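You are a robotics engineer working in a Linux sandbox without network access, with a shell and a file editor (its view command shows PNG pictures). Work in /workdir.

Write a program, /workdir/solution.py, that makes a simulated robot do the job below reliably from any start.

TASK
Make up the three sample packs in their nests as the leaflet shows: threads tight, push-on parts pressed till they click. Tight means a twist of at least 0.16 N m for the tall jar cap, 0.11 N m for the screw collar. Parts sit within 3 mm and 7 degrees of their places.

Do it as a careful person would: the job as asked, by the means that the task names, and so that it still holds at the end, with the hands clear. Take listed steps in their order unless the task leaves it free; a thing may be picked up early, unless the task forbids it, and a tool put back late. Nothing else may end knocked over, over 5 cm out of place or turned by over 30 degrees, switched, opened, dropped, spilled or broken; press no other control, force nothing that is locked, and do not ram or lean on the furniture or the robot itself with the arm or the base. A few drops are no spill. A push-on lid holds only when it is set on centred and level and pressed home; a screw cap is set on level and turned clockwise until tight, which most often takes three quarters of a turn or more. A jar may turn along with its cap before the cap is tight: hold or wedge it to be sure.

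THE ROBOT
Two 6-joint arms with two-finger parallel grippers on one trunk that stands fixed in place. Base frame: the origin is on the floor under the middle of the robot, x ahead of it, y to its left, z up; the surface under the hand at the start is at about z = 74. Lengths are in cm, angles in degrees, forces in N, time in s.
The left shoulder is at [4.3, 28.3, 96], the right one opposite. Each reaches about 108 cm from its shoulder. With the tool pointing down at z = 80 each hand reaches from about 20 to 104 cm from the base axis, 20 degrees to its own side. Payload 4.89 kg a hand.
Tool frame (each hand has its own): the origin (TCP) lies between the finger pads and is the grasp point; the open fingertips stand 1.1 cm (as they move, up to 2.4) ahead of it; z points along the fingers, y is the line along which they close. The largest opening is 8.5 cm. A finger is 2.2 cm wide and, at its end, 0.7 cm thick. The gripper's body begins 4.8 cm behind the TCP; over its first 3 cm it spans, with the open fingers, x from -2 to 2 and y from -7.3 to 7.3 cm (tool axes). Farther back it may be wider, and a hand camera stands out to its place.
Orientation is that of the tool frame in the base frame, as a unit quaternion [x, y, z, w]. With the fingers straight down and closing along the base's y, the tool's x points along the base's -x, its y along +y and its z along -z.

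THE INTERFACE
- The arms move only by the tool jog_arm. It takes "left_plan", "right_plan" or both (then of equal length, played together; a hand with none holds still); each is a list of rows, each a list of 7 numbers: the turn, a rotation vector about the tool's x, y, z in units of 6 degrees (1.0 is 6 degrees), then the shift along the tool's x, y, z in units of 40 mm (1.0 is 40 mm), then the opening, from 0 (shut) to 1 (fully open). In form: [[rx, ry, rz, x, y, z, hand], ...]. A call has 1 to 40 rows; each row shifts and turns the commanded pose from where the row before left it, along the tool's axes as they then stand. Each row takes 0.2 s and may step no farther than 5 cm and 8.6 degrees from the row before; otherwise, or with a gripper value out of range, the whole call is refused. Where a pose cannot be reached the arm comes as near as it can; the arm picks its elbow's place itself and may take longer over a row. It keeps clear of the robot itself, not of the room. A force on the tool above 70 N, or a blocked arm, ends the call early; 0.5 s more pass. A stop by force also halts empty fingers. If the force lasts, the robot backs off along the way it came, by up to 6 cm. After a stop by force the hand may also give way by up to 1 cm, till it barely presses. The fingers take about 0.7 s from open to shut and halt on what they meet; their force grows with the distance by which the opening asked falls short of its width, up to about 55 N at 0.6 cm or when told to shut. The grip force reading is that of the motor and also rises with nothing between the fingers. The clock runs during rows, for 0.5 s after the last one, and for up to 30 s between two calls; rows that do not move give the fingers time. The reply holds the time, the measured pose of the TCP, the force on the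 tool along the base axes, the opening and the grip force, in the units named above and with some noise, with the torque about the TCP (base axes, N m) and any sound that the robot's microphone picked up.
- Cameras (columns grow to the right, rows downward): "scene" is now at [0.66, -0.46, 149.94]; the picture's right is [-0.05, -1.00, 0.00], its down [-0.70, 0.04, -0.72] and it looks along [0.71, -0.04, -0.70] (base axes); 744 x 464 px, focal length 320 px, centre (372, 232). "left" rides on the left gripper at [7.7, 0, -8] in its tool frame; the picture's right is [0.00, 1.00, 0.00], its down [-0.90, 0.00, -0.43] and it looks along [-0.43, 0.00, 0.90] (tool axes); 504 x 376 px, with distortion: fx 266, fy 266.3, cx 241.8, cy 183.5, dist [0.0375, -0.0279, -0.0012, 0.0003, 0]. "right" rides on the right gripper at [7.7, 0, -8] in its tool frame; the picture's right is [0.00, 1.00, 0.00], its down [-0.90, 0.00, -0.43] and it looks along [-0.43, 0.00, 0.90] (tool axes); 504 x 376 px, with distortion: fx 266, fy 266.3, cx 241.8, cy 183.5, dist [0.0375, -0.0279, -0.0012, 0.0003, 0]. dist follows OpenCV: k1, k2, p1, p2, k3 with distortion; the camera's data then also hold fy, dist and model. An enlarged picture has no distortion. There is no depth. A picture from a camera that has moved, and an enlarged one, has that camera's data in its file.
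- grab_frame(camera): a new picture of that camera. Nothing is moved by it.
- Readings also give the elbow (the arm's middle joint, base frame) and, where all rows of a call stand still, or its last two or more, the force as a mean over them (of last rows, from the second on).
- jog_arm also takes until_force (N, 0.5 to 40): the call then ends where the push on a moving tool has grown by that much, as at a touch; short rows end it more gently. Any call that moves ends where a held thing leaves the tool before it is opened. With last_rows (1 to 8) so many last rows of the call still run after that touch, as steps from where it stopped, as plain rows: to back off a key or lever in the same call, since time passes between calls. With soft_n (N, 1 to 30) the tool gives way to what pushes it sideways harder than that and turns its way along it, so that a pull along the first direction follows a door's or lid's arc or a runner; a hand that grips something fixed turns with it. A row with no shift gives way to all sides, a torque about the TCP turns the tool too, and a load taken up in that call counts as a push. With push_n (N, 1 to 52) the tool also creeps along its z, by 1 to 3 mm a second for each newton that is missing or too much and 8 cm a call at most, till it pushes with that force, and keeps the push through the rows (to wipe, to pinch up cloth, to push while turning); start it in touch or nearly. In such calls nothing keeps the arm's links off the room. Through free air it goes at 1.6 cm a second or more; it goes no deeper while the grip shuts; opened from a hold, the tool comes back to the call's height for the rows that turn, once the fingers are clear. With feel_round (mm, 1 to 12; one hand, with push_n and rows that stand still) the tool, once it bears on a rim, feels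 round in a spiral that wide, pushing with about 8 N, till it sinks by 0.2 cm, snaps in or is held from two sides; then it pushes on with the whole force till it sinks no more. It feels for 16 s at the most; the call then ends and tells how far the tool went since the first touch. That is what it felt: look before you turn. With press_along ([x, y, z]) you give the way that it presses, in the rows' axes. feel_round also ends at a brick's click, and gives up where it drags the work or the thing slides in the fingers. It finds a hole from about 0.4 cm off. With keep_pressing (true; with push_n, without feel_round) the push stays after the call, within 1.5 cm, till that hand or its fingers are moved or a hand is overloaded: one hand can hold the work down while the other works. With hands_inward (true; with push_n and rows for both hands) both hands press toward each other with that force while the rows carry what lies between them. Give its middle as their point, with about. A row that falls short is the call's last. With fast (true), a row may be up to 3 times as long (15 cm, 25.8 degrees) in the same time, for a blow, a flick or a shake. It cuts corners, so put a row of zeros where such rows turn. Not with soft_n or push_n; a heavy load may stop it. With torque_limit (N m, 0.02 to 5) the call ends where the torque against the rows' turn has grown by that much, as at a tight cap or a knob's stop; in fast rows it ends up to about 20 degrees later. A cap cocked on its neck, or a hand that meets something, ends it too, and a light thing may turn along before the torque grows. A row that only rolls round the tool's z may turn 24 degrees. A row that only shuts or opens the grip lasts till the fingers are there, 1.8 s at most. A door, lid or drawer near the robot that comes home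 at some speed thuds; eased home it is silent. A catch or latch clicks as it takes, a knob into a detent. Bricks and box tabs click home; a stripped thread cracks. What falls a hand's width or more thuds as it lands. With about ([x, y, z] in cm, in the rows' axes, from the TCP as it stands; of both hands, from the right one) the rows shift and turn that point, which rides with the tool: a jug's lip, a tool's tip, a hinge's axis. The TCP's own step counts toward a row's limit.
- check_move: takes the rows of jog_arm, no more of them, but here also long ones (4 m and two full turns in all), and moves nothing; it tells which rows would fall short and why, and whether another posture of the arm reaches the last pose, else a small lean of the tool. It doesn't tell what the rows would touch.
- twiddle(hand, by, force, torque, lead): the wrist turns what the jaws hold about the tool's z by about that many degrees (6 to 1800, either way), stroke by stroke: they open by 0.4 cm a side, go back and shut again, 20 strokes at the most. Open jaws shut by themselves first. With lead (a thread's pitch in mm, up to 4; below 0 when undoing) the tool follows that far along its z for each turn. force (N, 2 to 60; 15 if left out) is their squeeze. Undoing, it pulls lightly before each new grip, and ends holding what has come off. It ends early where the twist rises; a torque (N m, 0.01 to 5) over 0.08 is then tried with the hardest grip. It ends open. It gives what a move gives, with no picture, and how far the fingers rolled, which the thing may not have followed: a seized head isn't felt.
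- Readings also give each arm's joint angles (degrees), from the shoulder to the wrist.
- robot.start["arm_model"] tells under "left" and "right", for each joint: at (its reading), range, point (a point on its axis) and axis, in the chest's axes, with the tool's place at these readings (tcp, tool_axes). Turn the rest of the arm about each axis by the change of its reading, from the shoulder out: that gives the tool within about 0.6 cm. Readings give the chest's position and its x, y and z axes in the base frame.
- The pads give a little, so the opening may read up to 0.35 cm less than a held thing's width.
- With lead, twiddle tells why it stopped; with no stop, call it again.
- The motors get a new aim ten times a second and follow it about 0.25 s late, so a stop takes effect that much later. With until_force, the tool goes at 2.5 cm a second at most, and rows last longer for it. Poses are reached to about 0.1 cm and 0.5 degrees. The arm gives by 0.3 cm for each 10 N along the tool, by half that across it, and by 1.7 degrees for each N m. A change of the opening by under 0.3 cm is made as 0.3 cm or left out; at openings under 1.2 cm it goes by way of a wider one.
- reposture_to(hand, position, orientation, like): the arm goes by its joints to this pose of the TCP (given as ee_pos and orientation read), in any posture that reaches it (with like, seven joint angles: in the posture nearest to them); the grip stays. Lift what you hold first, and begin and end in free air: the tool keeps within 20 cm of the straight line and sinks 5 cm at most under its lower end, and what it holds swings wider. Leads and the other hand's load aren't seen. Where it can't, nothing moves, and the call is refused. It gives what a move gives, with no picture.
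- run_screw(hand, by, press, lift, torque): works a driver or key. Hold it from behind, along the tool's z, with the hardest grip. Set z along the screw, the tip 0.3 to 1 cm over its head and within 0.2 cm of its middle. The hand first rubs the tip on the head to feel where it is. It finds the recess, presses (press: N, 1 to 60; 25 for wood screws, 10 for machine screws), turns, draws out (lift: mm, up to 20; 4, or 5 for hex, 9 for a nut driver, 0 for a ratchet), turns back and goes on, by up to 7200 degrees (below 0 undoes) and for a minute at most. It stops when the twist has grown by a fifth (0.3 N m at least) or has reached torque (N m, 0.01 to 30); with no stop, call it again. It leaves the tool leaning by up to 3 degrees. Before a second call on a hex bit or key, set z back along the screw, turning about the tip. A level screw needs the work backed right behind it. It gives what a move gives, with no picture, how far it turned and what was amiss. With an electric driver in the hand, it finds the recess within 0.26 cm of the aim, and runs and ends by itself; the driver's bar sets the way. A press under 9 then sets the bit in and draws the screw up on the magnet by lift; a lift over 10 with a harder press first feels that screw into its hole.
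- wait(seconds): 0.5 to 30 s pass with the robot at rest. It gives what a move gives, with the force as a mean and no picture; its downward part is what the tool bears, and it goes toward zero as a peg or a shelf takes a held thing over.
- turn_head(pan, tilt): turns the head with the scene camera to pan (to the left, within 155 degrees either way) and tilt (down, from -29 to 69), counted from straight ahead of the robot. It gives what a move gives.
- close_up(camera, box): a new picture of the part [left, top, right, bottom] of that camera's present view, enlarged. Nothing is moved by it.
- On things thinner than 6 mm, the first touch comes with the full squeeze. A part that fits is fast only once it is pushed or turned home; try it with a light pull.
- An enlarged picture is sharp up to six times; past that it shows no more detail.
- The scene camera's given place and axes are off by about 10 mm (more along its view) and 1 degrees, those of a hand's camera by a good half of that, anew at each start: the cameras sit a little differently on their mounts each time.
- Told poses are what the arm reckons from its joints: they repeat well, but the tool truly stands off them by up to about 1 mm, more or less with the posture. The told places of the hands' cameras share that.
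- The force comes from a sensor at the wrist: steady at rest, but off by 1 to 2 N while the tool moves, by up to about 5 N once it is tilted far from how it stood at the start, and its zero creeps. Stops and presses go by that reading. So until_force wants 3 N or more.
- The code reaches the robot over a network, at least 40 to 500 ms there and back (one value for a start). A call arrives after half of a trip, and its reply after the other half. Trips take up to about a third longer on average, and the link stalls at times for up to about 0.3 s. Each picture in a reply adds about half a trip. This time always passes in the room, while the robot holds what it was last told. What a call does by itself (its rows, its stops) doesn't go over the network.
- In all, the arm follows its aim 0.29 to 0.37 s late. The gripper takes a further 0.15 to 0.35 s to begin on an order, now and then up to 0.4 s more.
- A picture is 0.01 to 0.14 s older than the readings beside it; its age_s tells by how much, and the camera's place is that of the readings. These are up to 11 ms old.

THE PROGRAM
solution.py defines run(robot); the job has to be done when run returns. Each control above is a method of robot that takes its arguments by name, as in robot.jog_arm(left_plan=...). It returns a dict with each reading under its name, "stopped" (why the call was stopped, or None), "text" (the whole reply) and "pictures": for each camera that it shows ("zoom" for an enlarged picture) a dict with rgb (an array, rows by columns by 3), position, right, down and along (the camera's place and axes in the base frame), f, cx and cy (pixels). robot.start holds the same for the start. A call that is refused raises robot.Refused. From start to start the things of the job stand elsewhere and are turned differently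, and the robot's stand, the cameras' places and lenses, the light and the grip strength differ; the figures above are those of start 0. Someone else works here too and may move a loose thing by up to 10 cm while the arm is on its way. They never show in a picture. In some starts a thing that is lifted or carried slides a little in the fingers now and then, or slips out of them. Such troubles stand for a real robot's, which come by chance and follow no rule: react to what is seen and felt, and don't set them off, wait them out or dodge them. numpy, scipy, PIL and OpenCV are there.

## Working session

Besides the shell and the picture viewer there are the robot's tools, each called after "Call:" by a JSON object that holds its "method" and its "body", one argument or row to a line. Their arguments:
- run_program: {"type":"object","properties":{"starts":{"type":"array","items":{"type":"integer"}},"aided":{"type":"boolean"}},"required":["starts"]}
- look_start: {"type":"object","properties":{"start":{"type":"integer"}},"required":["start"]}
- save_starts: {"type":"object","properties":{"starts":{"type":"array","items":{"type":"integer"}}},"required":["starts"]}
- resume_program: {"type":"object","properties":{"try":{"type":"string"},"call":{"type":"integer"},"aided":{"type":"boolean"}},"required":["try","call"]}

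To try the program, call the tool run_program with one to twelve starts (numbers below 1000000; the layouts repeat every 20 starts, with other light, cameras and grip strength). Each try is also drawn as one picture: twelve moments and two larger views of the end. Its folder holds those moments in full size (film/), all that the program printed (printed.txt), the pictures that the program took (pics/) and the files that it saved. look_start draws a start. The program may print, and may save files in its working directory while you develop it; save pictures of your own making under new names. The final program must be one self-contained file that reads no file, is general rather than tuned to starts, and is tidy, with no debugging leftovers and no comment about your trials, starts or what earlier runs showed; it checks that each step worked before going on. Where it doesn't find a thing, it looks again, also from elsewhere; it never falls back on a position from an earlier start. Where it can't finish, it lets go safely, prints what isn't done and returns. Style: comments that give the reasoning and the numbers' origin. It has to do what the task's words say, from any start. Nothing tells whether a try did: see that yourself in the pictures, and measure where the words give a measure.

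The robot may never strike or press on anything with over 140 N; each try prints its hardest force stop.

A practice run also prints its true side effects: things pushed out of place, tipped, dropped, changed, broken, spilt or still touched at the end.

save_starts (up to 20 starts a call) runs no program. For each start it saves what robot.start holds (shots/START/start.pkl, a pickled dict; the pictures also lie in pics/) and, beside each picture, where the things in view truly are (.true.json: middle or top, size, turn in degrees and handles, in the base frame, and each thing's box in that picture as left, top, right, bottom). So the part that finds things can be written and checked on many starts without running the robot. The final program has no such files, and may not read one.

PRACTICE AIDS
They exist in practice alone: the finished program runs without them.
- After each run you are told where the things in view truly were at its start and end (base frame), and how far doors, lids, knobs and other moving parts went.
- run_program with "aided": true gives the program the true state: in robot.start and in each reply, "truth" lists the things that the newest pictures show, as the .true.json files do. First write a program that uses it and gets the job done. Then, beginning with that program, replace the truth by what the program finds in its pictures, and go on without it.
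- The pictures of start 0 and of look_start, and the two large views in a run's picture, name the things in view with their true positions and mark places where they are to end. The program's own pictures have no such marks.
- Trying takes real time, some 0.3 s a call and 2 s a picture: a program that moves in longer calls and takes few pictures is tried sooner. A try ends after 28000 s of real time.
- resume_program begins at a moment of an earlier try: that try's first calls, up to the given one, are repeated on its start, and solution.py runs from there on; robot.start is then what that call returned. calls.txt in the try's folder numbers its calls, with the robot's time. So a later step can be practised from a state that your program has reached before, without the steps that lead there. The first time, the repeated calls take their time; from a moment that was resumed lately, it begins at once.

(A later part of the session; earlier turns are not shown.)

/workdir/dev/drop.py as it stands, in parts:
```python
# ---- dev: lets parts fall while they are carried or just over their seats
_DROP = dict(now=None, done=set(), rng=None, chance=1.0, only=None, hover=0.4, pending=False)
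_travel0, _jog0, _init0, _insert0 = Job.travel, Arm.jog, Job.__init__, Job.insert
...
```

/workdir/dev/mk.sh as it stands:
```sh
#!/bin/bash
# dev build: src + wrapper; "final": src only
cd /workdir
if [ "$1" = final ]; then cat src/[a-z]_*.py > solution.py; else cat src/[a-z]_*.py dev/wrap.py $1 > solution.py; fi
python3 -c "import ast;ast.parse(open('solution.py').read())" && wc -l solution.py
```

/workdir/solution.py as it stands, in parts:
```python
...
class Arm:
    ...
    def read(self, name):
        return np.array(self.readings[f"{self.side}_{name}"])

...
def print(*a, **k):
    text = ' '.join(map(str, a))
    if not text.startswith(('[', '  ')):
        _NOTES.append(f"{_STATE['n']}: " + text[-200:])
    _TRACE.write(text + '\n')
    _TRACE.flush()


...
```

```bash
cd /workdir; cat > /tmp/e.py <<'EOF'
s=open('/workdir/src/a_geom.py').read()
doc='''"""Makes up the three sample packs in their nests, in the order of the leaflet.

The head camera finds the fixture and the parts by colour and silhouette. The hand cameras are
calibrated on the fixture, and then measure a part by laying a model of its edges on the picture:
before it is taken, in the fingers over its seat, and after it is let go. Push-on parts are pressed
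until they click, threads are turned until the wrist feels them tight. Every part goes round the
same loop (look, do what is left, look again), which also deals with one that was moved or fell.
"""
'''
if not s.startswith('"""'):
    open('/workdir/src/a_geom.py','w').write(doc+s)
EOF
python3 /tmp/e.py; dev/mk.sh final; python3 -m pyflakes solution.py 2>&1 | head; python3 - <<'EOF'
import ast,re
src=open('/workdir/solution.py').read()
t=ast.parse(src)
names=[n.name for n in ast.walk(t) if isinstance(n,(ast.FunctionDef,ast.ClassDef))]
names+=[x.id for n in ast.walk(t) if isinstance(n,ast.Assign) for tg in n.targets for x in ast.walk(tg) if isinstance(x,ast.Name)]
names+=[x.attr for n in ast.walk(t) if isinstance(n,ast.Assign) for tg in n.targets for x in ast.walk(tg) if isinstance(x,ast.Attribute)]
for n in sorted(set(names)):
    if len(re.findall(r'\b'+n+r'\b',src))<2: print('unused',n)
print(max(len(l) for l in src.split('\n')))
EOF
sed -i 's/hover=0.4/hover=0.3/' dev/drop.py; dev/mk.sh dev/drop.py
```

```text
1873 solution.py
python3.13: No module named pyflakes
120
2083 solution.py
```

Call:
{"method": "run_program", "body": {
  "starts": [62,65,67,69],
  "aided": true
}}

```text
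start 62: the program ran to its end; ended at 2572 s after 914 calls; force stops 0; side effects: none; picture: runs/029_start62/film.png
truly, at the start (base frame, cm): square jar middle [52.3, 42.1, 76.3], turned -100.0 degrees; refill pod middle [83.6, 45.2, 76.2], turned 175.0 degrees; sealing disc middle [63.1, 16.7, 75.0], turned 114.0 degrees; square bottle middle [70.5, -15.5, 78.0], turned 174.0 degrees; dip tube pump middle [81.9, -22.9, 79.2], turned -85.0 degrees; airless barrel middle [74.2, -41.8, 77.9], turned -127.0 degrees; follower piston middle [52.2, -5.7, 74.8], turned -21.0 degrees; tall jar cap middle [71.0, 45.7, 75.5], turned 64.0 degrees; screw collar middle [69.8, -35.0, 74.9], turned -115.0 degrees; spout head middle [61.2, -4.5, 75.0], turned 18.0 degrees; airless pump middle [86.2, -33.5, 75.8], turned -3.0 degrees; airless actuator middle [65.8, 32.6, 74.8], turned 79.0 degrees; blue overcap middle [80.8, 57.2, 75.5], turned -36.0 degrees; dip tube stand middle [81.9, -22.9, 77.6], turned -85.0 degrees
truly, at the end (base frame, cm): square jar middle [73.5, 14.6, 77.7], turned -92.0 degrees; refill pod middle [73.5, 14.6, 78.2], turned 138.0 degrees; sealing disc middle [73.6, 14.6, 80.8], turned 116.0 degrees; square bottle middle [73.5, 6.0, 79.4], turned -90.0 degrees; dip tube pump middle [75.0, 0.1, 77.8], turned -106.0 degrees; airless barrel middle [73.5, -2.6, 79.3], turned -91.0 degrees; tall jar cap middle [73.5, 14.6, 80.7], turned -123.0 degrees; screw collar middle [69.8, -35.0, 74.9], turned -115.0 degrees; spout head middle [61.2, -4.5, 75.0], turned 18.0 degrees; airless pump middle [73.5, -2.6, 84.1], turned 39.0 degrees; airless actuator middle [73.5, -2.6, 85.9], turned 51.0 degrees; blue overcap middle [73.5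, -2.6, 85.8], turned -74.0 degrees
tube pump is nowhere to be seen
408: DROP follower piston at [69.16 -3.13 87.42]
410: trying again: the follower piston has slipped
459: DROP sealing disc at [66.6  16.02 84.54]
461: trying again: the sealing disc has slipped
578: DROP airless pump at [73.44 -2.62 87.23]
580: trying again: the airless pump has slipped
623: DROP tall jar cap at [73.47 14.61 85.83]
625: trying again: the tall jar cap has slipped
689: DROP airless actuator at [73.37 -2.55 90.11]
691: trying again: the airless actuator has slipped
713: DROP blue overcap at [76.21 18.76 87.19]
715: trying again: the blue overcap has slipped
788: trying again: the dip tube pump is nowhere to be seen
829: trying again: the dip tube pump is nowhere to be seen
871: trying again: the dip tube pump is nowhere to be seen
913: trying again: the dip tube pump is nowhere to be seen
914: not done: dip tube pump, screw collar, spout head

start 65: the program ran to its end; ended at 3243 s after 1181 calls; force stops 0; side effects: none; picture: runs/029_start65/film.png
truly, at the start (base frame, cm): square jar middle [45.1, -0.4, 76.3], turned 57.0 degrees; refill pod middle [73.3, 41.2, 76.2], turned -80.0 degrees; sealing disc middle [54.0, 11.9, 75.0], turned 112.0 degrees; square bottle middle [71.4, -14.7, 78.0], turned -55.0 degrees; dip tube pump middle [66.7, -36.9, 79.2], turned -101.0 degrees; airless barrel middle [50.5, -52.7, 77.9], turned 172.0 degrees; follower piston middle [74.5, -25.9, 74.8], turned -137.0 degrees; tall jar cap middle [71.4, 7.7, 75.5], turned 149.0 degrees; screw collar middle [60.5, -54.2, 74.9], turned -21.0 degrees; spout head middle [62.4, -46.3, 75.0], turned -142.0 degrees; airless pump middle [68.6, -28.3, 75.8], turned -159.0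 degrees; airless actuator middle [58.3, 22.7, 74.8], turned -130.0 degrees; blue overcap middle [73.2, 30.1, 75.5], turned -107.0 degrees; dip tube stand middle [66.7, -36.9, 77.6], turned -101.0 degrees; approved bin middle [93.2, -63.0, 77.7], turned -92.0 degrees; leaflet middle [89.0, -6.8, 87.3], turned -91.0 degrees
truly, at the end (base frame, cm): square jar middle [63.5, -0.4, 77.7], turned -92.0 degrees; refill pod middle [63.5, -0.4, 78.2], turned -59.0 degrees; sealing disc middle [63.5, -0.4, 80.8], turned 98.0 degrees; square bottle middle [63.5, -9.0, 79.4], turned -92.0 degrees; dip tube pump middle [63.5, -9.0, 81.4], turned -82.0 degrees; airless barrel middle [63.5, -17.6, 79.3], turned -92.0 degrees; follower piston middle [63.5, -17.6, 76.6], turned -164.0 degrees; tall jar cap middle [63.5, -0.4, 80.7], turned -22.0 degrees; screw collar middle [63.5, -9.0, 83.0], turned 26.0 degrees; spout head middle [62.6, -9.0, 86.0], turned -91.0 degrees; airless pump middle [63.5, -17.6, 84.1], turned 158.0 degrees; airless actuator middle [60.6, 4.7, 75.6], turned -153.0 degrees; blue overcap middle [74.8, 25.2, 75.5], turned -105.0 degrees
5.99 -23.02  86.51]
543: trying again: the airless pump has slipped
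665: DROP tall jar cap at [70.01  6.23 82.34]
667: trying again: the tall jar cap has slipped
743: DROP spout head at [63.35 -9.   89.92]
745: trying again: the spout head has slipped
803: DROP airless actuator at [61.32 -1.65 88.04]
805: trying again: the airless actuator has slipped
854: trying again: the airless actuator is nowhere to be seen
900: trying again: the airless actuator is nowhere to be seen
947: trying again: the airless actuator is nowhere to be seen
994: trying again: the airless actuator is nowhere to be seen
1040: trying again: the airless actuator is nowhere to be seen
1088: trying again: the airless actuator is nowhere to be seen
1134: trying again: the airless actuator is nowhere to be seen
1180: trying again: the airless actuator is nowhere to be seen
1181: not done: airless actuator, blue overcap

start 67: the program ran to its end; ended at 2620 s after 1054 calls; force stops 0; side effects: none; picture: runs/029_start67/film.png
truly, at the start (base frame, cm): square jar middle [54.8, -0.9, 76.3], turned 152.0 degrees; refill pod middle [73.3, 24.0, 76.2], turned 155.0 degrees; sealing disc middle [83.6, 31.3, 75.0], turned 153.0 degrees; square bottle middle [51.2, -29.0, 78.0], turned -177.0 degrees; dip tube pump middle [70.3, -20.7, 79.2], turned -70.0 degrees; airless barrel middle [94.6, -31.0, 77.9], turned 127.0 degrees; follower piston middle [84.0, -45.6, 74.8], turned 55.0 degrees; tall jar cap middle [83.4, 42.7, 75.5], turned -178.0 degrees; screw collar middle [77.6, -18.6, 74.9], turned 40.0 degrees; spout head middle [81.0, -8.5, 75.0], turned 55.0 degrees; airless pump middle [55.9, -10.2, 75.8], turned -160.0 degrees; airless actuator middle [76.6, 6.2, 74.8], turned -126.0 degrees; blue overcap middle [61.2, 34.6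, 75.5], turned -69.0 degrees; dip tube stand middle [70.3, -20.7, 77.6], turned -70.0 degrees
truly, at the end (base frame, cm): square jar middle [68.5, 9.6, 77.7], turned -92.0 degrees; refill pod middle [68.5, 9.6, 78.2], turned 116.0 degrees; sealing disc middle [68.5, 9.6, 80.8], turned 82.0 degrees; square bottle middle [68.5, 1.0, 79.4], turned -92.0 degrees; dip tube pump middle [68.5, 1.0, 81.4], turned -42.0 degrees; airless barrel middle [68.6, -7.6, 79.3], turned -79.0 degrees; tall jar cap middle [68.5, 9.6, 80.7], turned -17.0 degrees; screw collar middle [68.5, 1.0, 83.0], turned -131.0 degrees; spout head middle [67.7, 1.0, 86.0], turned -90.0 degrees; airless pump middle [68.6, -7.6, 84.1], turned 173.0 degrees; airless actuator middle [68.6, -7.6, 85.9], turned 111.0 degrees; blue overcap middle [68.6, -7.6, 85.8], turned -92.0 degrees
s slipped
673: DROP airless pump at [ 58.61 -12.98  84.66]
675: trying again: the airless pump has slipped
725: DROP tall jar cap at [68.45  9.63 86.02]
727: trying again: the tall jar cap has slipped
791: DROP spout head at [69.62  0.12 89.95]
793: trying again: the spout head has slipped
876: DROP airless actuator at [74.53  2.79 86.65]
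878: trying again: the airless actuator has slipped
887: trying again: the hand cannot get at the airless actuator
896: trying again: the hand cannot get at the airless actuator
904: trying again: the hand cannot get at the airless actuator
912: trying again: the hand cannot get at the airless actuator
920: trying again: the hand cannot get at the airless actuator
928: trying again: the hand cannot get at the airless actuator
1040: DROP blue overcap at [68.54 -7.73 91.07]
1042: trying again: the blue overcap has slipped
1054: all three packs are made up

start 69: the program ran to its end; ended at 1567 s after 668 calls; force stops 0; side effects: none; picture: runs/029_start69/film.png
truly, at the start (base frame, cm): square jar middle [82.1, 14.3, 76.3], turned 175.0 degrees; refill pod middle [63.0, -3.2, 76.2], turned 64.0 degrees; sealing disc middle [66.9, 7.0, 75.0], turned 162.0 degrees; square bottle middle [59.5, -45.7, 78.0], turned 42.0 degrees; dip tube pump middle [74.7, -30.7, 79.2], turned -74.0 degrees; airless barrel middle [56.7, -33.1, 77.9], turned -139.0 degrees; follower piston middle [58.8, -24.4, 74.8], turned 44.0 degrees; tall jar cap middle [65.6, 17.0, 75.5], turned -38.0 degrees; screw collar middle [82.6, -16.5, 74.9], turned -159.0 degrees; spout head middle [89.0, -39.2, 75.0], turned -74.0 degrees; airless pump middle [63.3, -33.3, 75.8], turned 90.0 degrees; airless actuator middle [76.3, 22.1, 74.8], turned -96.0 degrees; blue overcap middle [77.1, 37.1, 75.5], turned 158.0 degrees; dip tube stand middle [74.7, -30.7, 77.6], turned -74.0 degrees
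truly, at the end (base frame, cm): square jar middle [73.5, -0.4, 77.7], turned -91.0 degrees; refill pod middle [73.5, -0.4, 78.2], turned 49.0 degrees; sealing disc middle [73.6, -0.4, 80.8], turned 157.0 degrees; square bottle middle [73.5, -9.0, 79.4], turned -91.0 degrees; airless barrel middle [73.5, -17.6, 79.3], turned -90.0 degrees; tall jar cap middle [73.5, -0.4, 80.7], turned 136.0 degrees; screw collar middle [73.5, -9.0, 83.0], turned -141.0 degrees; spout head middle [72.7, -9.0, 86.0], turned -90.0 degrees; airless pump middle [73.5, -17.6, 84.1], turned 117.0 degrees; airless actuator middle [73.5, -17.6, 85.9], turned -129.0 degrees; blue overcap middle [73.5, -17.6, 85.8], turned 102.0 degrees
4: DROP dip tube pump at [73.52 -8.98 94.04]
276: trying again: the dip tube pump has slipped
288: DROP follower piston at [ 73.4  -17.55  87.7 ]
290: trying again: the follower piston has slipped
340: DROP sealing disc at [69.    4.55 84.02]
342: trying again: the sealing disc has slipped
378: DROP screw collar at [73.53 -8.99 89.27]
380: trying again: the screw collar has slipped
460: DROP airless pump at [ 73.56 -17.59  87.19]
462: trying again: the airless pump has slipped
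509: DROP tall jar cap at [73.46 -0.45 85.78]
511: trying again: the tall jar cap has slipped
573: DROP spout head at [ 75.41 -12.68  89.4 ]
575: trying again: the spout head has slipped
611: DROP airless actuator at [ 73.59 -17.65  89.79]
613: trying again: the airless actuator has slipped
639: DROP blue overcap at [59.13  3.67 80.39]
641: trying again: the blue overcap has slipped
668: all three packs are made up
```

```bash
cd /workdir; ls runs | tail -5; cat dev/show.py; grep -n "DROP\|trying\|find \|study\|look_round\|observe_fallen\|look_at_seat" runs/029_start62/trace.txt | awk -F: '$1>0' | grep -n "" | sed -n '/DROP dip/,+45p' | cut -c1-220
```

```text
028_start20
029_start62
029_start65
029_start67
029_start69
"""show.py RUN lo hi [RUN lo hi ...]: raw hand pictures of those calls."""
exec(open('/workdir/dev/load.py').read())
exec(open('/workdir/dev/replay.py').read().split('def source')[0])
ims=[]
a=sys.argv[1:]
for d,lo,hi in zip(a[::3],a[1::3],a[2::3]):
    f=Fake('/workdir/runs/'+d)
    for (n,k),p in sorted(f.files.items()):
        if int(lo)<=n<=int(hi) and k=='zoom':
            im=cv2.imread(p)[...,::-1]
            if f.log[n][1]['camera']!='scene': im=im[::-1,::-1]
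            im=cv2.resize(im,(400,300),interpolation=cv2.INTER_AREA)
            cv2.putText(im,f'{d[-2:]}:{n}',(4,18),0,0.6,(255,255,0),2); ims.append(im)
sheet(ims,min(len(ims),4 if len(ims)%3 else 3) if len(ims)<=12 else 5,flip=False,sc=1 if len(ims)<=12 else 0.8)
24:161:DROP dip tube pump at [74.72  1.97 93.71]
25:162:trying again: the dip tube pump has slipped
26:163:[ 206  479.1]   look_round -> False dip tube pump at [74.75  1.96 78.5 ] yaw 0 tilt 0 ERR [-0.25  1.86  0.7 ] yaw 15 truetilt 81
27:164:[ 216  503.8]   look_round -> False dip tube pump at [ 70.62 -62.22  74.89] yaw 65 tilt 84 ERR [ -4.38 -62.32  -2.91] yaw 80 truetilt 81
28:165:[ 223  527.8]   study -> False dip tube pump at [73.9   8.61 87.9 ] yaw 0 tilt 0 ERR [-1.1   8.51 10.1 ] yaw 15 truetilt 81
29:166:[ 225  559.2]   look_round -> False dip tube pump: none
30:167:[ 227  564.8]   look_round -> False dip tube pump: none
31:168:[ 229  568.8]   look_round -> False dip tube pump: none
32:169:[ 231  573.8]   look_round -> False dip tube pump: none
33:170:[ 233  579.1]   look_round -> False dip tube pump: none
34:171:[ 235  582.8]   look_round -> False dip tube pump: none
35:172:[ 238  593.3]   look_round -> False dip tube pump: none
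36:173:[ 240  598.6]   look_round -> False dip tube pump: none
37:174:[ 242  602.6]   look_round -> False dip tube pump: none
38:175:[ 244  608.2]   look_round -> False dip tube pump: none
39:176:[ 246  613.9]   look_round -> False dip tube pump: none
40:177:[ 254  634.1]     study -> False dip tube pump at [ 85.16 -33.29  78.5 ] yaw 0 tilt 0 ERR [ 10.16 -33.39   0.7 ] yaw 15 truetilt 81
41:178:[ 254  634.1]   look_round -> False dip tube pump at [ 85.16 -33.29  78.5 ] yaw 0 tilt 0 ERR [ 10.16 -33.39   0.7 ] yaw 15 truetilt 81
42:179:trying again: the dip tube pump is nowhere to be seen
43:180:[ 264  673.2]   look_round -> False dip tube pump at [ 71.01 -62.25  74.89] yaw 80 tilt 84 ERR [ -3.99 -62.35  -2.91] yaw 95 truetilt 81
44:181:[ 271  695.3]   study -> False dip tube pump at [73.96  8.61 87.9 ] yaw 0 tilt 0 ERR [-1.04  8.51 10.1 ] yaw 15 truetilt 81
45:182:[ 273  721.7]   look_round -> False dip tube pump: none
46:183:[ 275  727.0]   look_round -> False dip tube pump: none
47:184:[ 277  731.0]   look_round -> False dip tube pump: none
48:185:[ 279  735.9]   look_round -> False dip tube pump: none
49:186:[ 281  741.3]   look_round -> False dip tube pump: none
50:187:[ 283  745.0]   look_round -> False dip tube pump: none
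51:188:[ 287  756.9]   look_round -> False dip tube pump: none
52:189:[ 289  762.0]   look_round -> False dip tube pump: none
53:190:[ 291  765.9]   look_round -> False dip tube pump: none
54:191:[ 293  771.4]   look_round -> False dip tube pump: none
55:192:[ 295  776.6]   look_round -> False dip tube pump: none
56:193:[ 303  796.7]     study -> False dip tube pump at [ 85.06 -33.26  78.5 ] yaw 0 tilt 0 ERR [ 10.06 -33.36   0.7 ] yaw 15 truetilt 81
57:194:[ 303  796.7]   look_round -> False dip tube pump at [ 85.06 -33.26  78.5 ] yaw 0 tilt 0 ERR [ 10.06 -33.36   0.7 ] yaw 15 truetilt 81
58:195:trying again: the dip tube pump is nowhere to be seen
59:196:[ 313  834.4]   look_round -> False dip tube pump at [ 70.09 -62.23  74.89] yaw 65 tilt 84 ERR [ -4.91 -62.33  -2.91] yaw 80 truetilt 81
60:197:[ 320  858.5]   study -> False dip tube pump at [73.96  8.68 87.9 ] yaw 0 tilt 0 ERR [-1.04  8.58 10.1 ] yaw 15 truetilt 81
61:198:[ 322  889.2]   look_round -> False dip tube pump: none
62:199:[ 324  894.4]   look_round -> False dip tube pump: none
63:200:[ 326  898.4]   look_round -> False dip tube pump: none
64:201:[ 328  903.3]   look_round -> False dip tube pump: none
65:202:[ 330  908.5]   look_round -> False dip tube pump: none
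66:203:[ 332  912.2]   look_round -> False dip tube pump: none
67:204:[ 335  922.8]   look_round -> False dip tube pump: none
68:205:[ 337  928.0]   look_round -> False dip tube pump: none
69:206:[ 339  932.0]   look_round -> False dip tube pump: none
```

View /workdir/runs/029_start62/film.png

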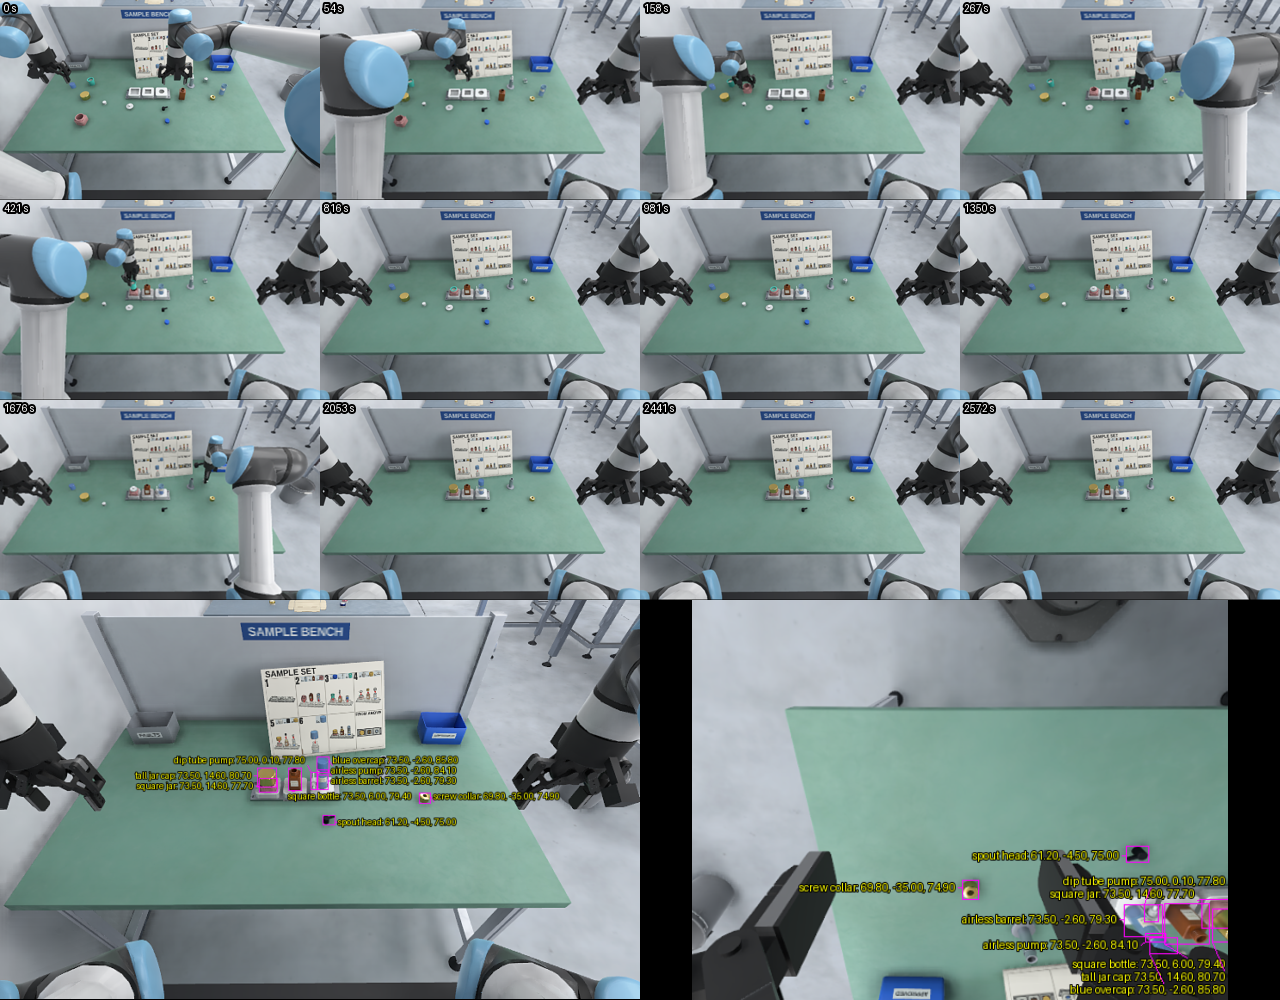

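```bash
cd /workdir; export OPENBLAS_NUM_THREADS=1; sed -n '/DROP airless actuator/,+8p' runs/029_start65/trace.txt | cut -c1-200; echo; sed -n '/DROP airless barrel/,/DROP refill/p' runs/029_start67/trace.txt | cut -c1-200 | head -40;  sed -n '/DROP airless actuator/,+12p' runs/029_start67/trace.txt | cut -c1-200; python3 dev/show.py 029_start62 205 206 029_start62 217 223 029_start65 806 808 029_start67 879 886
```

```text
DROP airless actuator at [61.32 -1.65 88.04]
trying again: the airless actuator has slipped
[ 808 2157.4]   look_round -> False airless actuator at [61.29 -1.61 74.81] yaw 0 tilt 0 ERR [ 0.69 -6.31 -0.78] yaw 63 truetilt 0
[ 818 2172.5]   look_round -> False airless actuator at [ 66.14 -67.58  75.1 ] yaw 135 tilt 90 ERR [  5.54 -72.28  -0.5 ] yaw -162 truetilt 0
[ 824 2191.6]   study -> False airless actuator at [ 64.43 -20.07  86.71] yaw 0 tilt 0 ERR [  3.83 -24.77  11.11] yaw 63 truetilt 0
[ 827 2218.3]   look_round -> False airless actuator: none
[ 829 2222.7]   look_round -> False airless actuator: none
[ 831 2227.8]   look_round -> False airless actuator: none
[ 833 2233.2]   look_round -> False airless actuator: none

DROP airless barrel at [ 68.52 -12.32  86.91]
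trying again: the airless barrel has slipped
[ 188  456.3]     study -> True airless barrel at [ 64.49 -19.92  75.72] yaw -32 tilt 89 ERR [-0.01 -0.02  0.02] yaw -92 truetilt 90
[ 188  456.3]   look_round -> True airless barrel at [ 64.49 -19.92  75.72] yaw -32 tilt 89 ERR [-0.01 -0.02  0.02] yaw -92 truetilt 90
[ 188  456.3]   plan -> right final=False pick yaw -31 slant 2 put yaw -60 slant 2 tilt 89 open 8.5 goal [ 60.38 -25.05  75.7 ]
[ 190  475.1]     measure -> share 0.89 moved [0.   0.04 0.01] [ 0.2  -0.27 -0.31]
[ 192  478.5]     jog 5 {'until_force': 8} z 77.07 F [-0.3, 0.0, 0.9] Tz -0.04 gap 8.52  
[ 193  480.8]   take -> airless barrel at [ 64.48 -19.87  75.71] yaw -33 tilt 90 ERR [-0.12  0.03  0.01] yaw -93 truetilt 90 gap 7.8 hold [  0.12   3.9    1.37 -89.86  -0.1    0.08]
[ 193  480.8]   set_down [ 60.38 -25.05  75.7 ] tilt 89
[ 195  484.2]       measure -> share 0.77 moved [ 0.04 -0.05 -0.09] [-0. -0.  0.]
[ 195  484.2]       measure -> share 0.80 moved [ 0.04 -0.06 -0.11] [ 0.78  0.46 -0.01]
[ 195  484.2]     check_hold -> True airless barrel at [ 56.99 -26.98  77.63] yaw -62 tilt 89 ERR [-0.01  0.02  0.03] yaw -92 truetilt 90 hold [0.05 3.9  1.46]
[ 197  488.0]     jog 12 {'until_force': 4} z 77.14 F [-0.2, 0.6, 0.8] Tz -0.04 gap 7.8 stopped in row 7 (right hand): the force on the tool changed by as muc 
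[ 207  508.3]     study -> True airless barrel at [ 56.88 -26.75  75.77] yaw -57 tilt 90 ERR [-0.02 -0.05  0.07] yaw -87 truetilt 90
[ 207  508.3]   look_round -> True airless barrel at [ 56.88 -26.75  75.77] yaw -57 tilt 90 ERR [-0.02 -0.05  0.07] yaw -87 truetilt 90
[ 207  508.3]   plan -> right final=False pick yaw -149 slant 35 put yaw -90 slant 55 tilt 0 open 5.0 goal [ 57. -27.  74.]
[ 209  522.9]     measure -> share 0.88 moved [-0.07 -0.01 -0.06] [-0.33  0.56  0.04]
[ 211  526.8]     jog 7 {'until_force': 8} z 77.48 F [1.3, 0.4, -1.0] Tz -0.03 gap 5.04  
[ 215  532.5]   take -> airless barrel at [ 56.81 -26.77  75.76] yaw -57 tilt 89 ERR [-0.09 -0.07  0.06] yaw -87 truetilt 90 gap 3.31 hold [  3.1   -0.01   4.25 -42.64  42.83 -82.36]
[ 215  532.5]   set_down [ 57. -27.  74.] tilt 0
[ 217  538.7]       measure -> share 0.87 moved [ 0.02 -0.14 -0.05] [-0.04 -0.   -0.  ]
[ 217  538.7]       measure -> share 0.89 moved [ 0.02 -0.18 -0.05] [-0.58 -0.   -0.  ]
[ 217  538.7]     check_hold -> True airless barrel at [ 57.02 -27.18  79.9 ] yaw 0 tilt 0 ERR [-0.08  0.02 -0.  ] yaw -57 truetilt 1 hold [3.06 0.01 4.39]
[ 219  542.4]     jog 13 {'until_force': 4} z 79.04 F [-3.5, -1.3, 4.5] Tz 0.47 gap 3.31 stopped in row 7 (right hand): the force on the tool changed by as muc 
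[ 223  552.0]     measure -> share 0.92 moved [-0.06 -0.04 -0.02] [ 0. -0.  0.]
[ 223  552.0]   look_round -> True airless barrel at [ 57.07 -26.91  77.88] yaw 0 tilt 0 ERR [-0.03 -0.01 -0.02] yaw -57 truetilt 0
[ 225  555.1]     measure -> share 0.83 moved [-0.03  0.03  0.04] [-0.  0.  0.]
[ 227  559.4]     measure -> share 0.84 moved [-0.02  0.    0.  ] [-0. -0. -0.]
[ 227  559.4]   find_front -> airless barrel at [ 57.03 -26.88  77.92] yaw 58 tilt 0 ERR [-0.07  0.02  0.02] yaw 1 truetilt 0
[ 227  559.4]   plan -> right final=True pick yaw 73 slant 0 put yaw 15 slant 0 tilt 0 open 5.0 goal [68.53 -7.64 75.4 ]
[ 229  563.4]     measure -> share 0.86 moved [ 0.02 -0.   -0.01] [-0. -0. -0.]
[ 231  566.9]     jog 6 {'until_force': 8} z 81.82 F [-0.3, 0.7, 1.1] Tz -0.02 gap 5.04  
[ 234  571.3]   take -> airless barrel at [ 57.04 -26.88  77.91] yaw 58 tilt 0 ERR [-0.06  0.02  0.01] yaw 1 truetilt 0 gap 3.36 hold [ 0.05  0.03  7.87 -0.21  0.15 15.17]
[ 236  575.5]       measure -> share 0.90 moved [-0.   -0.02  0.01] [-0.01  0.02 -0.  ]
[ 236  575.5]       measure -> share 0.90 moved [-0.01 -0.02  0.02] [ 0.01 -0.05  0.  ]
[ 236  575.5]     check_hold -> True airless barrel at [68.58 -7.64 82.21] yaw 0 tilt 0 ERR [-0.02 -0.04  0.01] yaw 0 truetilt 1 hold [0.06 0.01 7.86]
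[ 236  575.5]     measure -> share 0.78 moved [-0.05  0.01 -0.01] [-0. -0.  0.]
[ 236  575.5]   line_up -> [-0.05  0.01  0.  ]
[ 238  580.1]     jog 10 {'until_force': 5} z 83.26 F [-0.2, 0.5, 1.7] Tz 0.0 gap 3.36 stopped in row 10 (right hand): the force on the tool changed by as mu 
[ 238  580.1]   insert -> True left [-0.06  0.02  0.  ]
DROP airless actuator at [74.53  2.79 86.65]
trying again: the airless actuator has slipped
[ 887 2148.0]     study -> True airless actuator at [73.97 -2.12 74.84] yaw 148 tilt 177 ERR [ 0.07 -0.02  0.04] yaw -52 truetilt 180
[ 887 2148.0]   look_round -> True airless actuator at [73.97 -2.12 74.84] yaw 148 tilt 177 ERR [ 0.07 -0.02  0.04] yaw -52 truetilt 180
[ 887 2148.0]   plan -> None
[ 887 2148.0]   drag airless actuator at [73.97 -2.12 74.84] yaw 148 tilt 177 ERR [ 0.07 -0.02  0.04] yaw -52 truetilt 180
trying again: the hand cannot get at the airless actuator
[ 896 2186.7]     study -> True airless actuator at [73.9  -2.1  74.83] yaw -69 tilt 178 ERR [-0.    0.    0.03] yaw 91 truetilt 180
[ 896 2186.7]   look_round -> True airless actuator at [73.9  -2.1  74.83] yaw -69 tilt 178 ERR [-0.    0.    0.03] yaw 91 truetilt 180
[ 896 2186.7]   plan -> None
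[ 896 2186.7]   drag airless actuator at [73.9  -2.1  74.83] yaw -69 tilt 178 ERR [-0.    0.    0.03] yaw 91 truetilt 180
trying again: the hand cannot get at the airless actuator
[ 904 2214.8]     study -> True airless actuator at [73.9  -2.08 74.83] yaw -65 tilt 176 ERR [0.   0.02 0.03] yaw 95 truetilt 180
```

View /tmp/a.png

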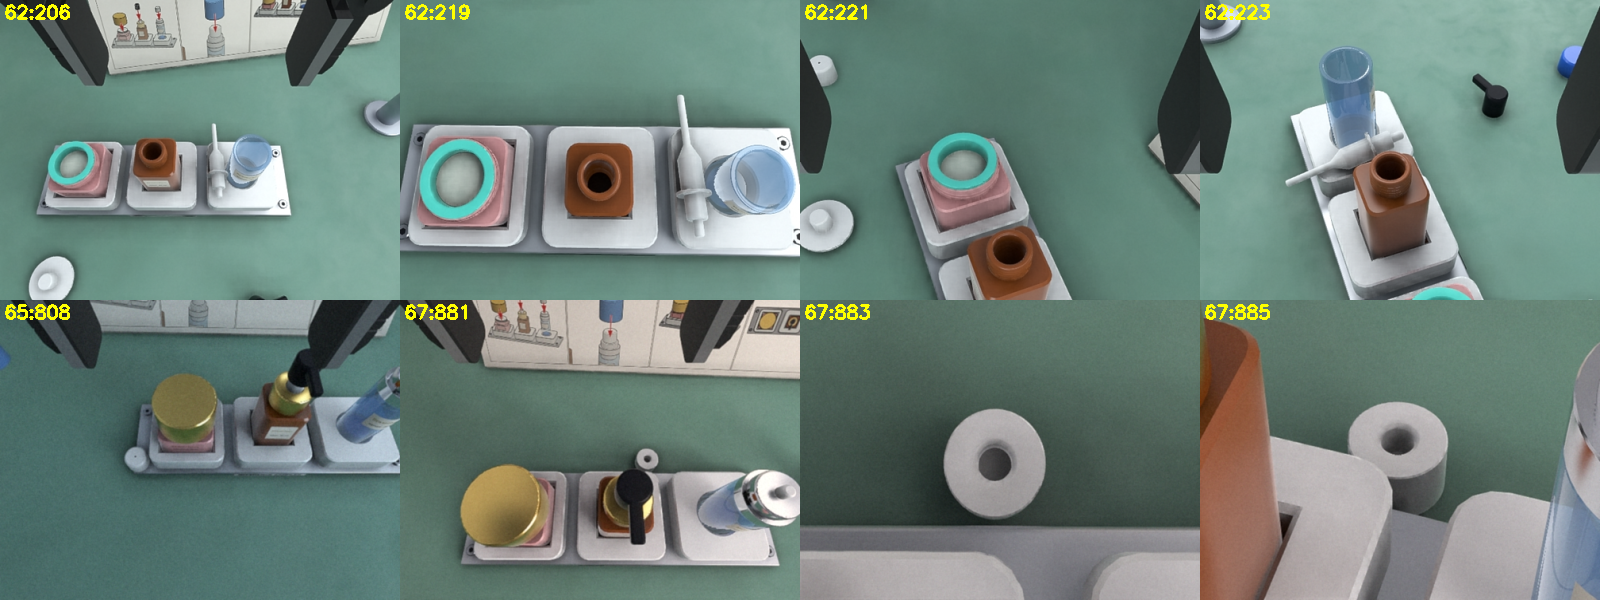

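```bash
cd /workdir; export OPENBLAS_NUM_THREADS=1; cat > dev/turned.py <<'EOF'
import pickle,sys
for d in sys.argv[1:]:
    log=pickle.load(open(f'/workdir/runs/{d}/log.pkl','rb'))
    last=None
    for n,(name,kw,r) in enumerate(log):
        if isinstance(r,dict):
            for t in r.get('truth') or []:
                if t['name']=='airless barrel' and (last is None or abs(t['yaw']-last)>=1):
                    print(d,n,t['yaw'],t['centre'],t['tilt']); last=t['yaw']
EOF
python3 dev/turned.py 029_start67 | tail -8
```

```text
029_start67 237 -91.0 [68.5, -7.6, 81.4] 1
029_start67 238 -90.0 [68.5, -7.6, 79.3] 0
029_start67 400 -89.0 [68.5, -7.6, 79.3] 0
029_start67 428 -81.0 [68.5, -8.0, 79.5] 7
029_start67 429 -80.0 [68.5, -7.6, 79.3] 0
029_start67 467 -79.0 [68.6, -7.6, 79.3] 0
029_start67 468 -78.0 [68.5, -7.6, 79.3] 0
029_start67 707 -79.0 [68.6, -7.6, 79.3] 1
```

```bash
cd /workdir; export OPENBLAS_NUM_THREADS=1; sed -n '/DROP follower piston/,/DROP sealing/p' runs/029_start67/trace.txt | grep -v "measure ->" | cut -c1-230 | head -60; python3 dev/show.py 029_start67 395 440
```

```text
DROP follower piston at [68.6  -7.51 87.43]
trying again: the follower piston has slipped
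[ 407 1034.4]   look_at_seat -> False follower piston at [68.62 -7.51 85.16] yaw 30 tilt 0 ERR [0.12 0.09 1.56] yaw -130 truetilt 38 off seat [0.16 8.56 0.34 0.  ]
[ 409 1038.3]   look_round -> False follower piston at [68.62 -7.51 74.8 ] yaw 0 tilt 0 ERR [ 0.12  0.09 -8.8 ] yaw -160 truetilt 38
[ 423 1065.2]   study -> True follower piston at [68.45 -7.62 83.58] yaw 37 tilt 38 ERR [-0.05 -0.02 -0.02] yaw -123 truetilt 38
[ 423 1065.2]   plan -> right final=False pick yaw -98 slant 43 put yaw -75 slant 5 tilt 0 open 3.9 goal [54. -3. 74.]
[ 427 1089.4]     jog 5 {'until_force': 8} z 86.08 F [0.9, 2.4, -2.7] Tz -0.01 gap 3.89  
trying again: the fingers did not shut on the follower piston
[ 430 1097.6]   look_round -> False follower piston at [68.48 -7.68 74.8 ] yaw 0 tilt 0 ERR [-0.02 -0.08 -8.8 ] yaw -159 truetilt 38
[ 444 1124.7]   study -> True follower piston at [68.5  -7.61 83.57] yaw -15 tilt 37 ERR [ 0.   -0.01 -0.03] yaw -174 truetilt 38
[ 444 1124.7]   plan -> right final=False pick yaw -105 slant 32 put yaw -60 slant 5 tilt 0 open 3.9 goal [54.  6. 74.]
[ 448 1147.5]     jog 5 {'until_force': 8} z 86.36 F [0.5, 2.4, -1.2] Tz -0.04 gap 3.84  
[ 449 1149.1]   take -> follower piston at [68.49 -7.64 83.65] yaw -15 tilt 34 ERR [-0.01 -0.04  0.05] yaw -174 truetilt 38 gap 2.28 hold [ -1.56   0.     3.    -4.04   4.02 -90.08]
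[ 449 1149.1]   set_down [54.  6. 74.] tilt 0
[ 451 1153.3]     check_hold -> True follower piston at [54.05  6.03 76.77] yaw 30 tilt 0 ERR [-0.05  0.03 -0.03] yaw -177 truetilt 4 hold [-1.51  0.01  3.02]
[ 453 1157.1]     jog 7 {'until_force': 4} z 76.93 F [-0.8, 1.3, 0.9] Tz -0.01 gap 2.23 stopped in row 7 (right hand): the force on the tool changed by as muc 
[ 458 1170.2]   look_round -> True follower piston at [54.22  5.82 74.8 ] yaw -0 tilt 0 ERR [ 0.02  0.02 -0.  ] yaw 152 truetilt 0
[ 458 1170.2]   plan -> left final=True pick yaw -0 slant 0 put yaw -15 slant 0 tilt 0 open 4.2 goal [68.53 -7.64 75.8 ]
[ 462 1177.5]     jog 3 {'until_force': 8} z 77.17 F [-0.5, 0.7, 0.1] Tz 0.01 gap 4.24  
[ 463 1179.0]   take -> follower piston at [54.12  5.82 74.84] yaw -0 tilt 0 ERR [-0.08  0.02  0.04] yaw 152 truetilt 0 gap 2.59 hold [-0.01  0.    3.13 -0.    0.23  0.23]
[ 465 1182.5]     check_hold -> True follower piston at [68.51 -7.66 85.24] yaw -15 tilt 0 ERR [-0.19  0.04  0.14] yaw 153 truetilt 0 hold [ 0.04 -0.01  3.09]
[ 465 1182.5]   line_up -> [-0.02  0.02  0.  ]
[ 467 1186.3]     jog 7 {'until_force': 5} z 85.65 F [-0.8, 0.7, 0.8] Tz 0.02 gap 2.59 stopped in row 7 (left hand): the force on the tool changed by as much 
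[ 467 1186.3]   insert -> True left [-0.05 -0.01  6.76]
[ 471 1191.9]   look_at_seat -> True follower piston at [68.51 -7.65 76.55] yaw -15 tilt 0 ERR [ 0.01 -0.05 -0.05] yaw 153 truetilt 0 off seat [ 0.02 -0.05  0.05  0.  ]
[ 471 1191.9] fit -> follower piston fitted=True
[ 471 1191.9] fit =========== sealing disc
[ 473 1196.3]   look_round -> True sealing disc at [83.57 31.26 75.01] yaw -0 tilt 0 ERR [-0.03 -0.04  0.01] yaw 117 truetilt 0
[ 473 1196.3]   plan -> left final=True pick yaw -0 slant 0 put yaw -15 slant 0 tilt 0 open 3.0 goal [68.51  9.56 79.75]
[ 477 1204.5]     jog 4 {'until_force': 8} z 77.49 F [-0.6, 0.6, 0.3] Tz 0.01 gap 3.0  
[ 479 1207.0]   take -> sealing disc at [83.63 31.26 74.97] yaw 0 tilt 0 ERR [ 0.03 -0.04 -0.03] yaw 117 truetilt 0 gap 1.36 hold [ 0.05  0.02  3.54 -0.34  0.34 -0.  ]
DROP sealing disc at [76.05 20.42 82.13]
```

View /tmp/a.png

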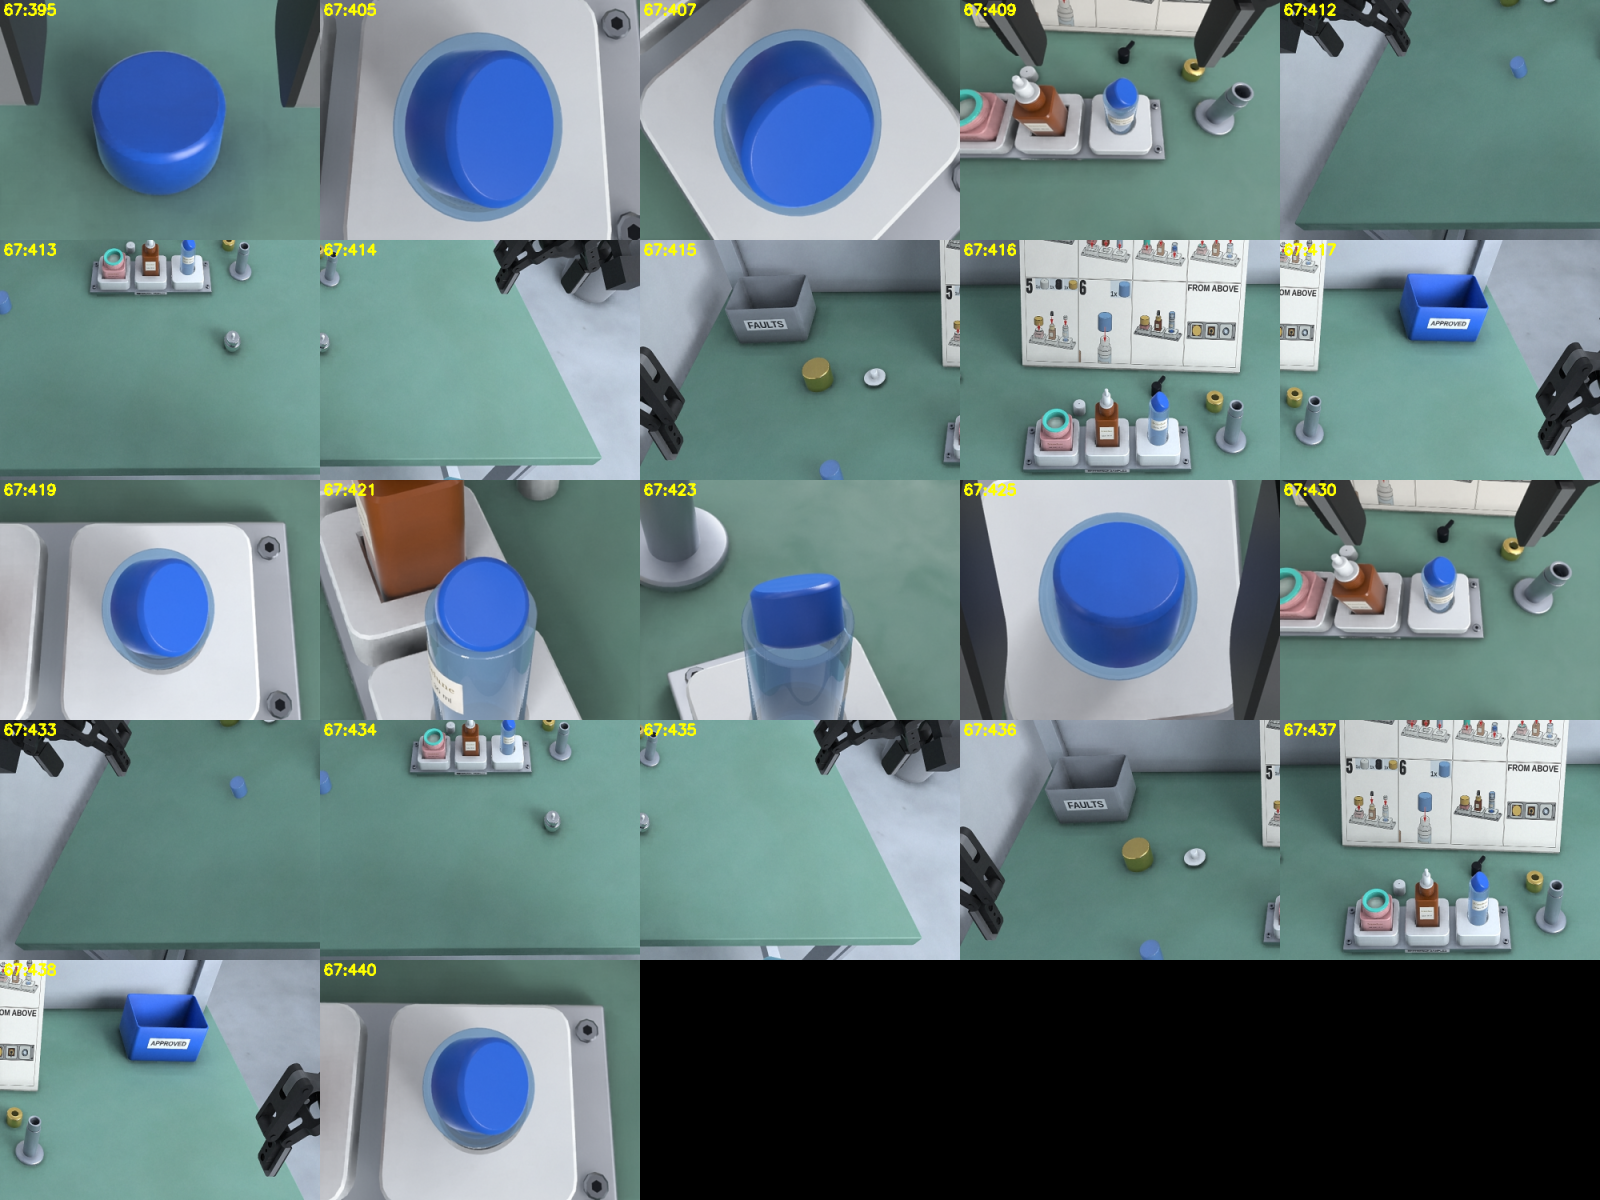

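```bash
cd /workdir; cat dev/resume.py; cat dev/resume.txt; tail -5 runs/029_start67/calls.txt | cut -c1-160
```

```text
# ---- dev: takes up an earlier try at a call, with the state that it had; /workdir/dev/resume.txt: RUN CALL PART[,PART..] [upset]
def _resumed(robot):
    g = {}
    exec(open('/workdir/dev/replay.py').read().split('def source')[0], g)
    d, n, names, *flags = open('/workdir/dev/resume.txt').read().split()
    d, n = '/workdir/runs/' + d, int(n)
    f = g['Fake'](d)
    now, robot.start = robot.start, f.start
    job = Job(robot)
    job.readings.update(now)
    _STATE['n'] = n
    b = job.bench
    k = [m for (m, c) in sorted(f.files) if c == 'scene' and m > 0 and f.log[m][0] == 'grab_frame'][0]
    pic = f.fill(k)['pictures']['scene']
    recs = [r for r in _pickle.load(open(d + '/recs.pkl', 'rb')) if r['n'] <= n]
    b.read_layout(View(pic, camera_frame(pic)))
    job.scene_error = shift(*(recs[-1]['frames']['fixture'] - b.fixture.frame)[:2, 3])
    b.mat[:] = 0
    b.read_layout(View(pic, job.scene_error @ camera_frame(pic)))
    for t in [b.fixture, b.leaflet, b.stand, *b.parts]:
        t.frame = recs[-1]['frames'][t.name]
        if t.name in recs[-1]['fitted']:
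            t.fitted = True
    if b.dip_pump.fitted or 'empty' in flags:
        b.stand.shape = STAND
    for arm in job.arms:
        r = [r for r in recs if r['side'] == arm.side]
        arm.mount = r[-1]['mount']
        p = dict(r[0]['pic'], rgb=cv2.imread(f.files[r[0]['n'], 'zoom'])[..., ::-1].copy())
        arm.mat = View(p, np.eye(4)).mat
        arm.opening = min(round(float(arm.read('finger_gap')), 1), OPEN)
    job.active = next(a for a in job.arms if a.side == recs[-1]['side'])
    other = next(a for a in job.arms if a is not job.active)
    other.move([other.parking])
    for i, name in enumerate(names.split(',')):
        part = next(p for p in b.parts if p.name.endswith(name))
        part.upset = 'upset' in flags and i == 0
        job.fit(part)
    job.withdraw()


_plain_run = _resumed
024_start20 148 bottle upset
1050 2611.0 s jog_arm
1051 2612.5 s jog_arm
1052 2615.0 s jog_arm
1053 2615.2 s close_up
1054 2619.6 s jog_arm
```

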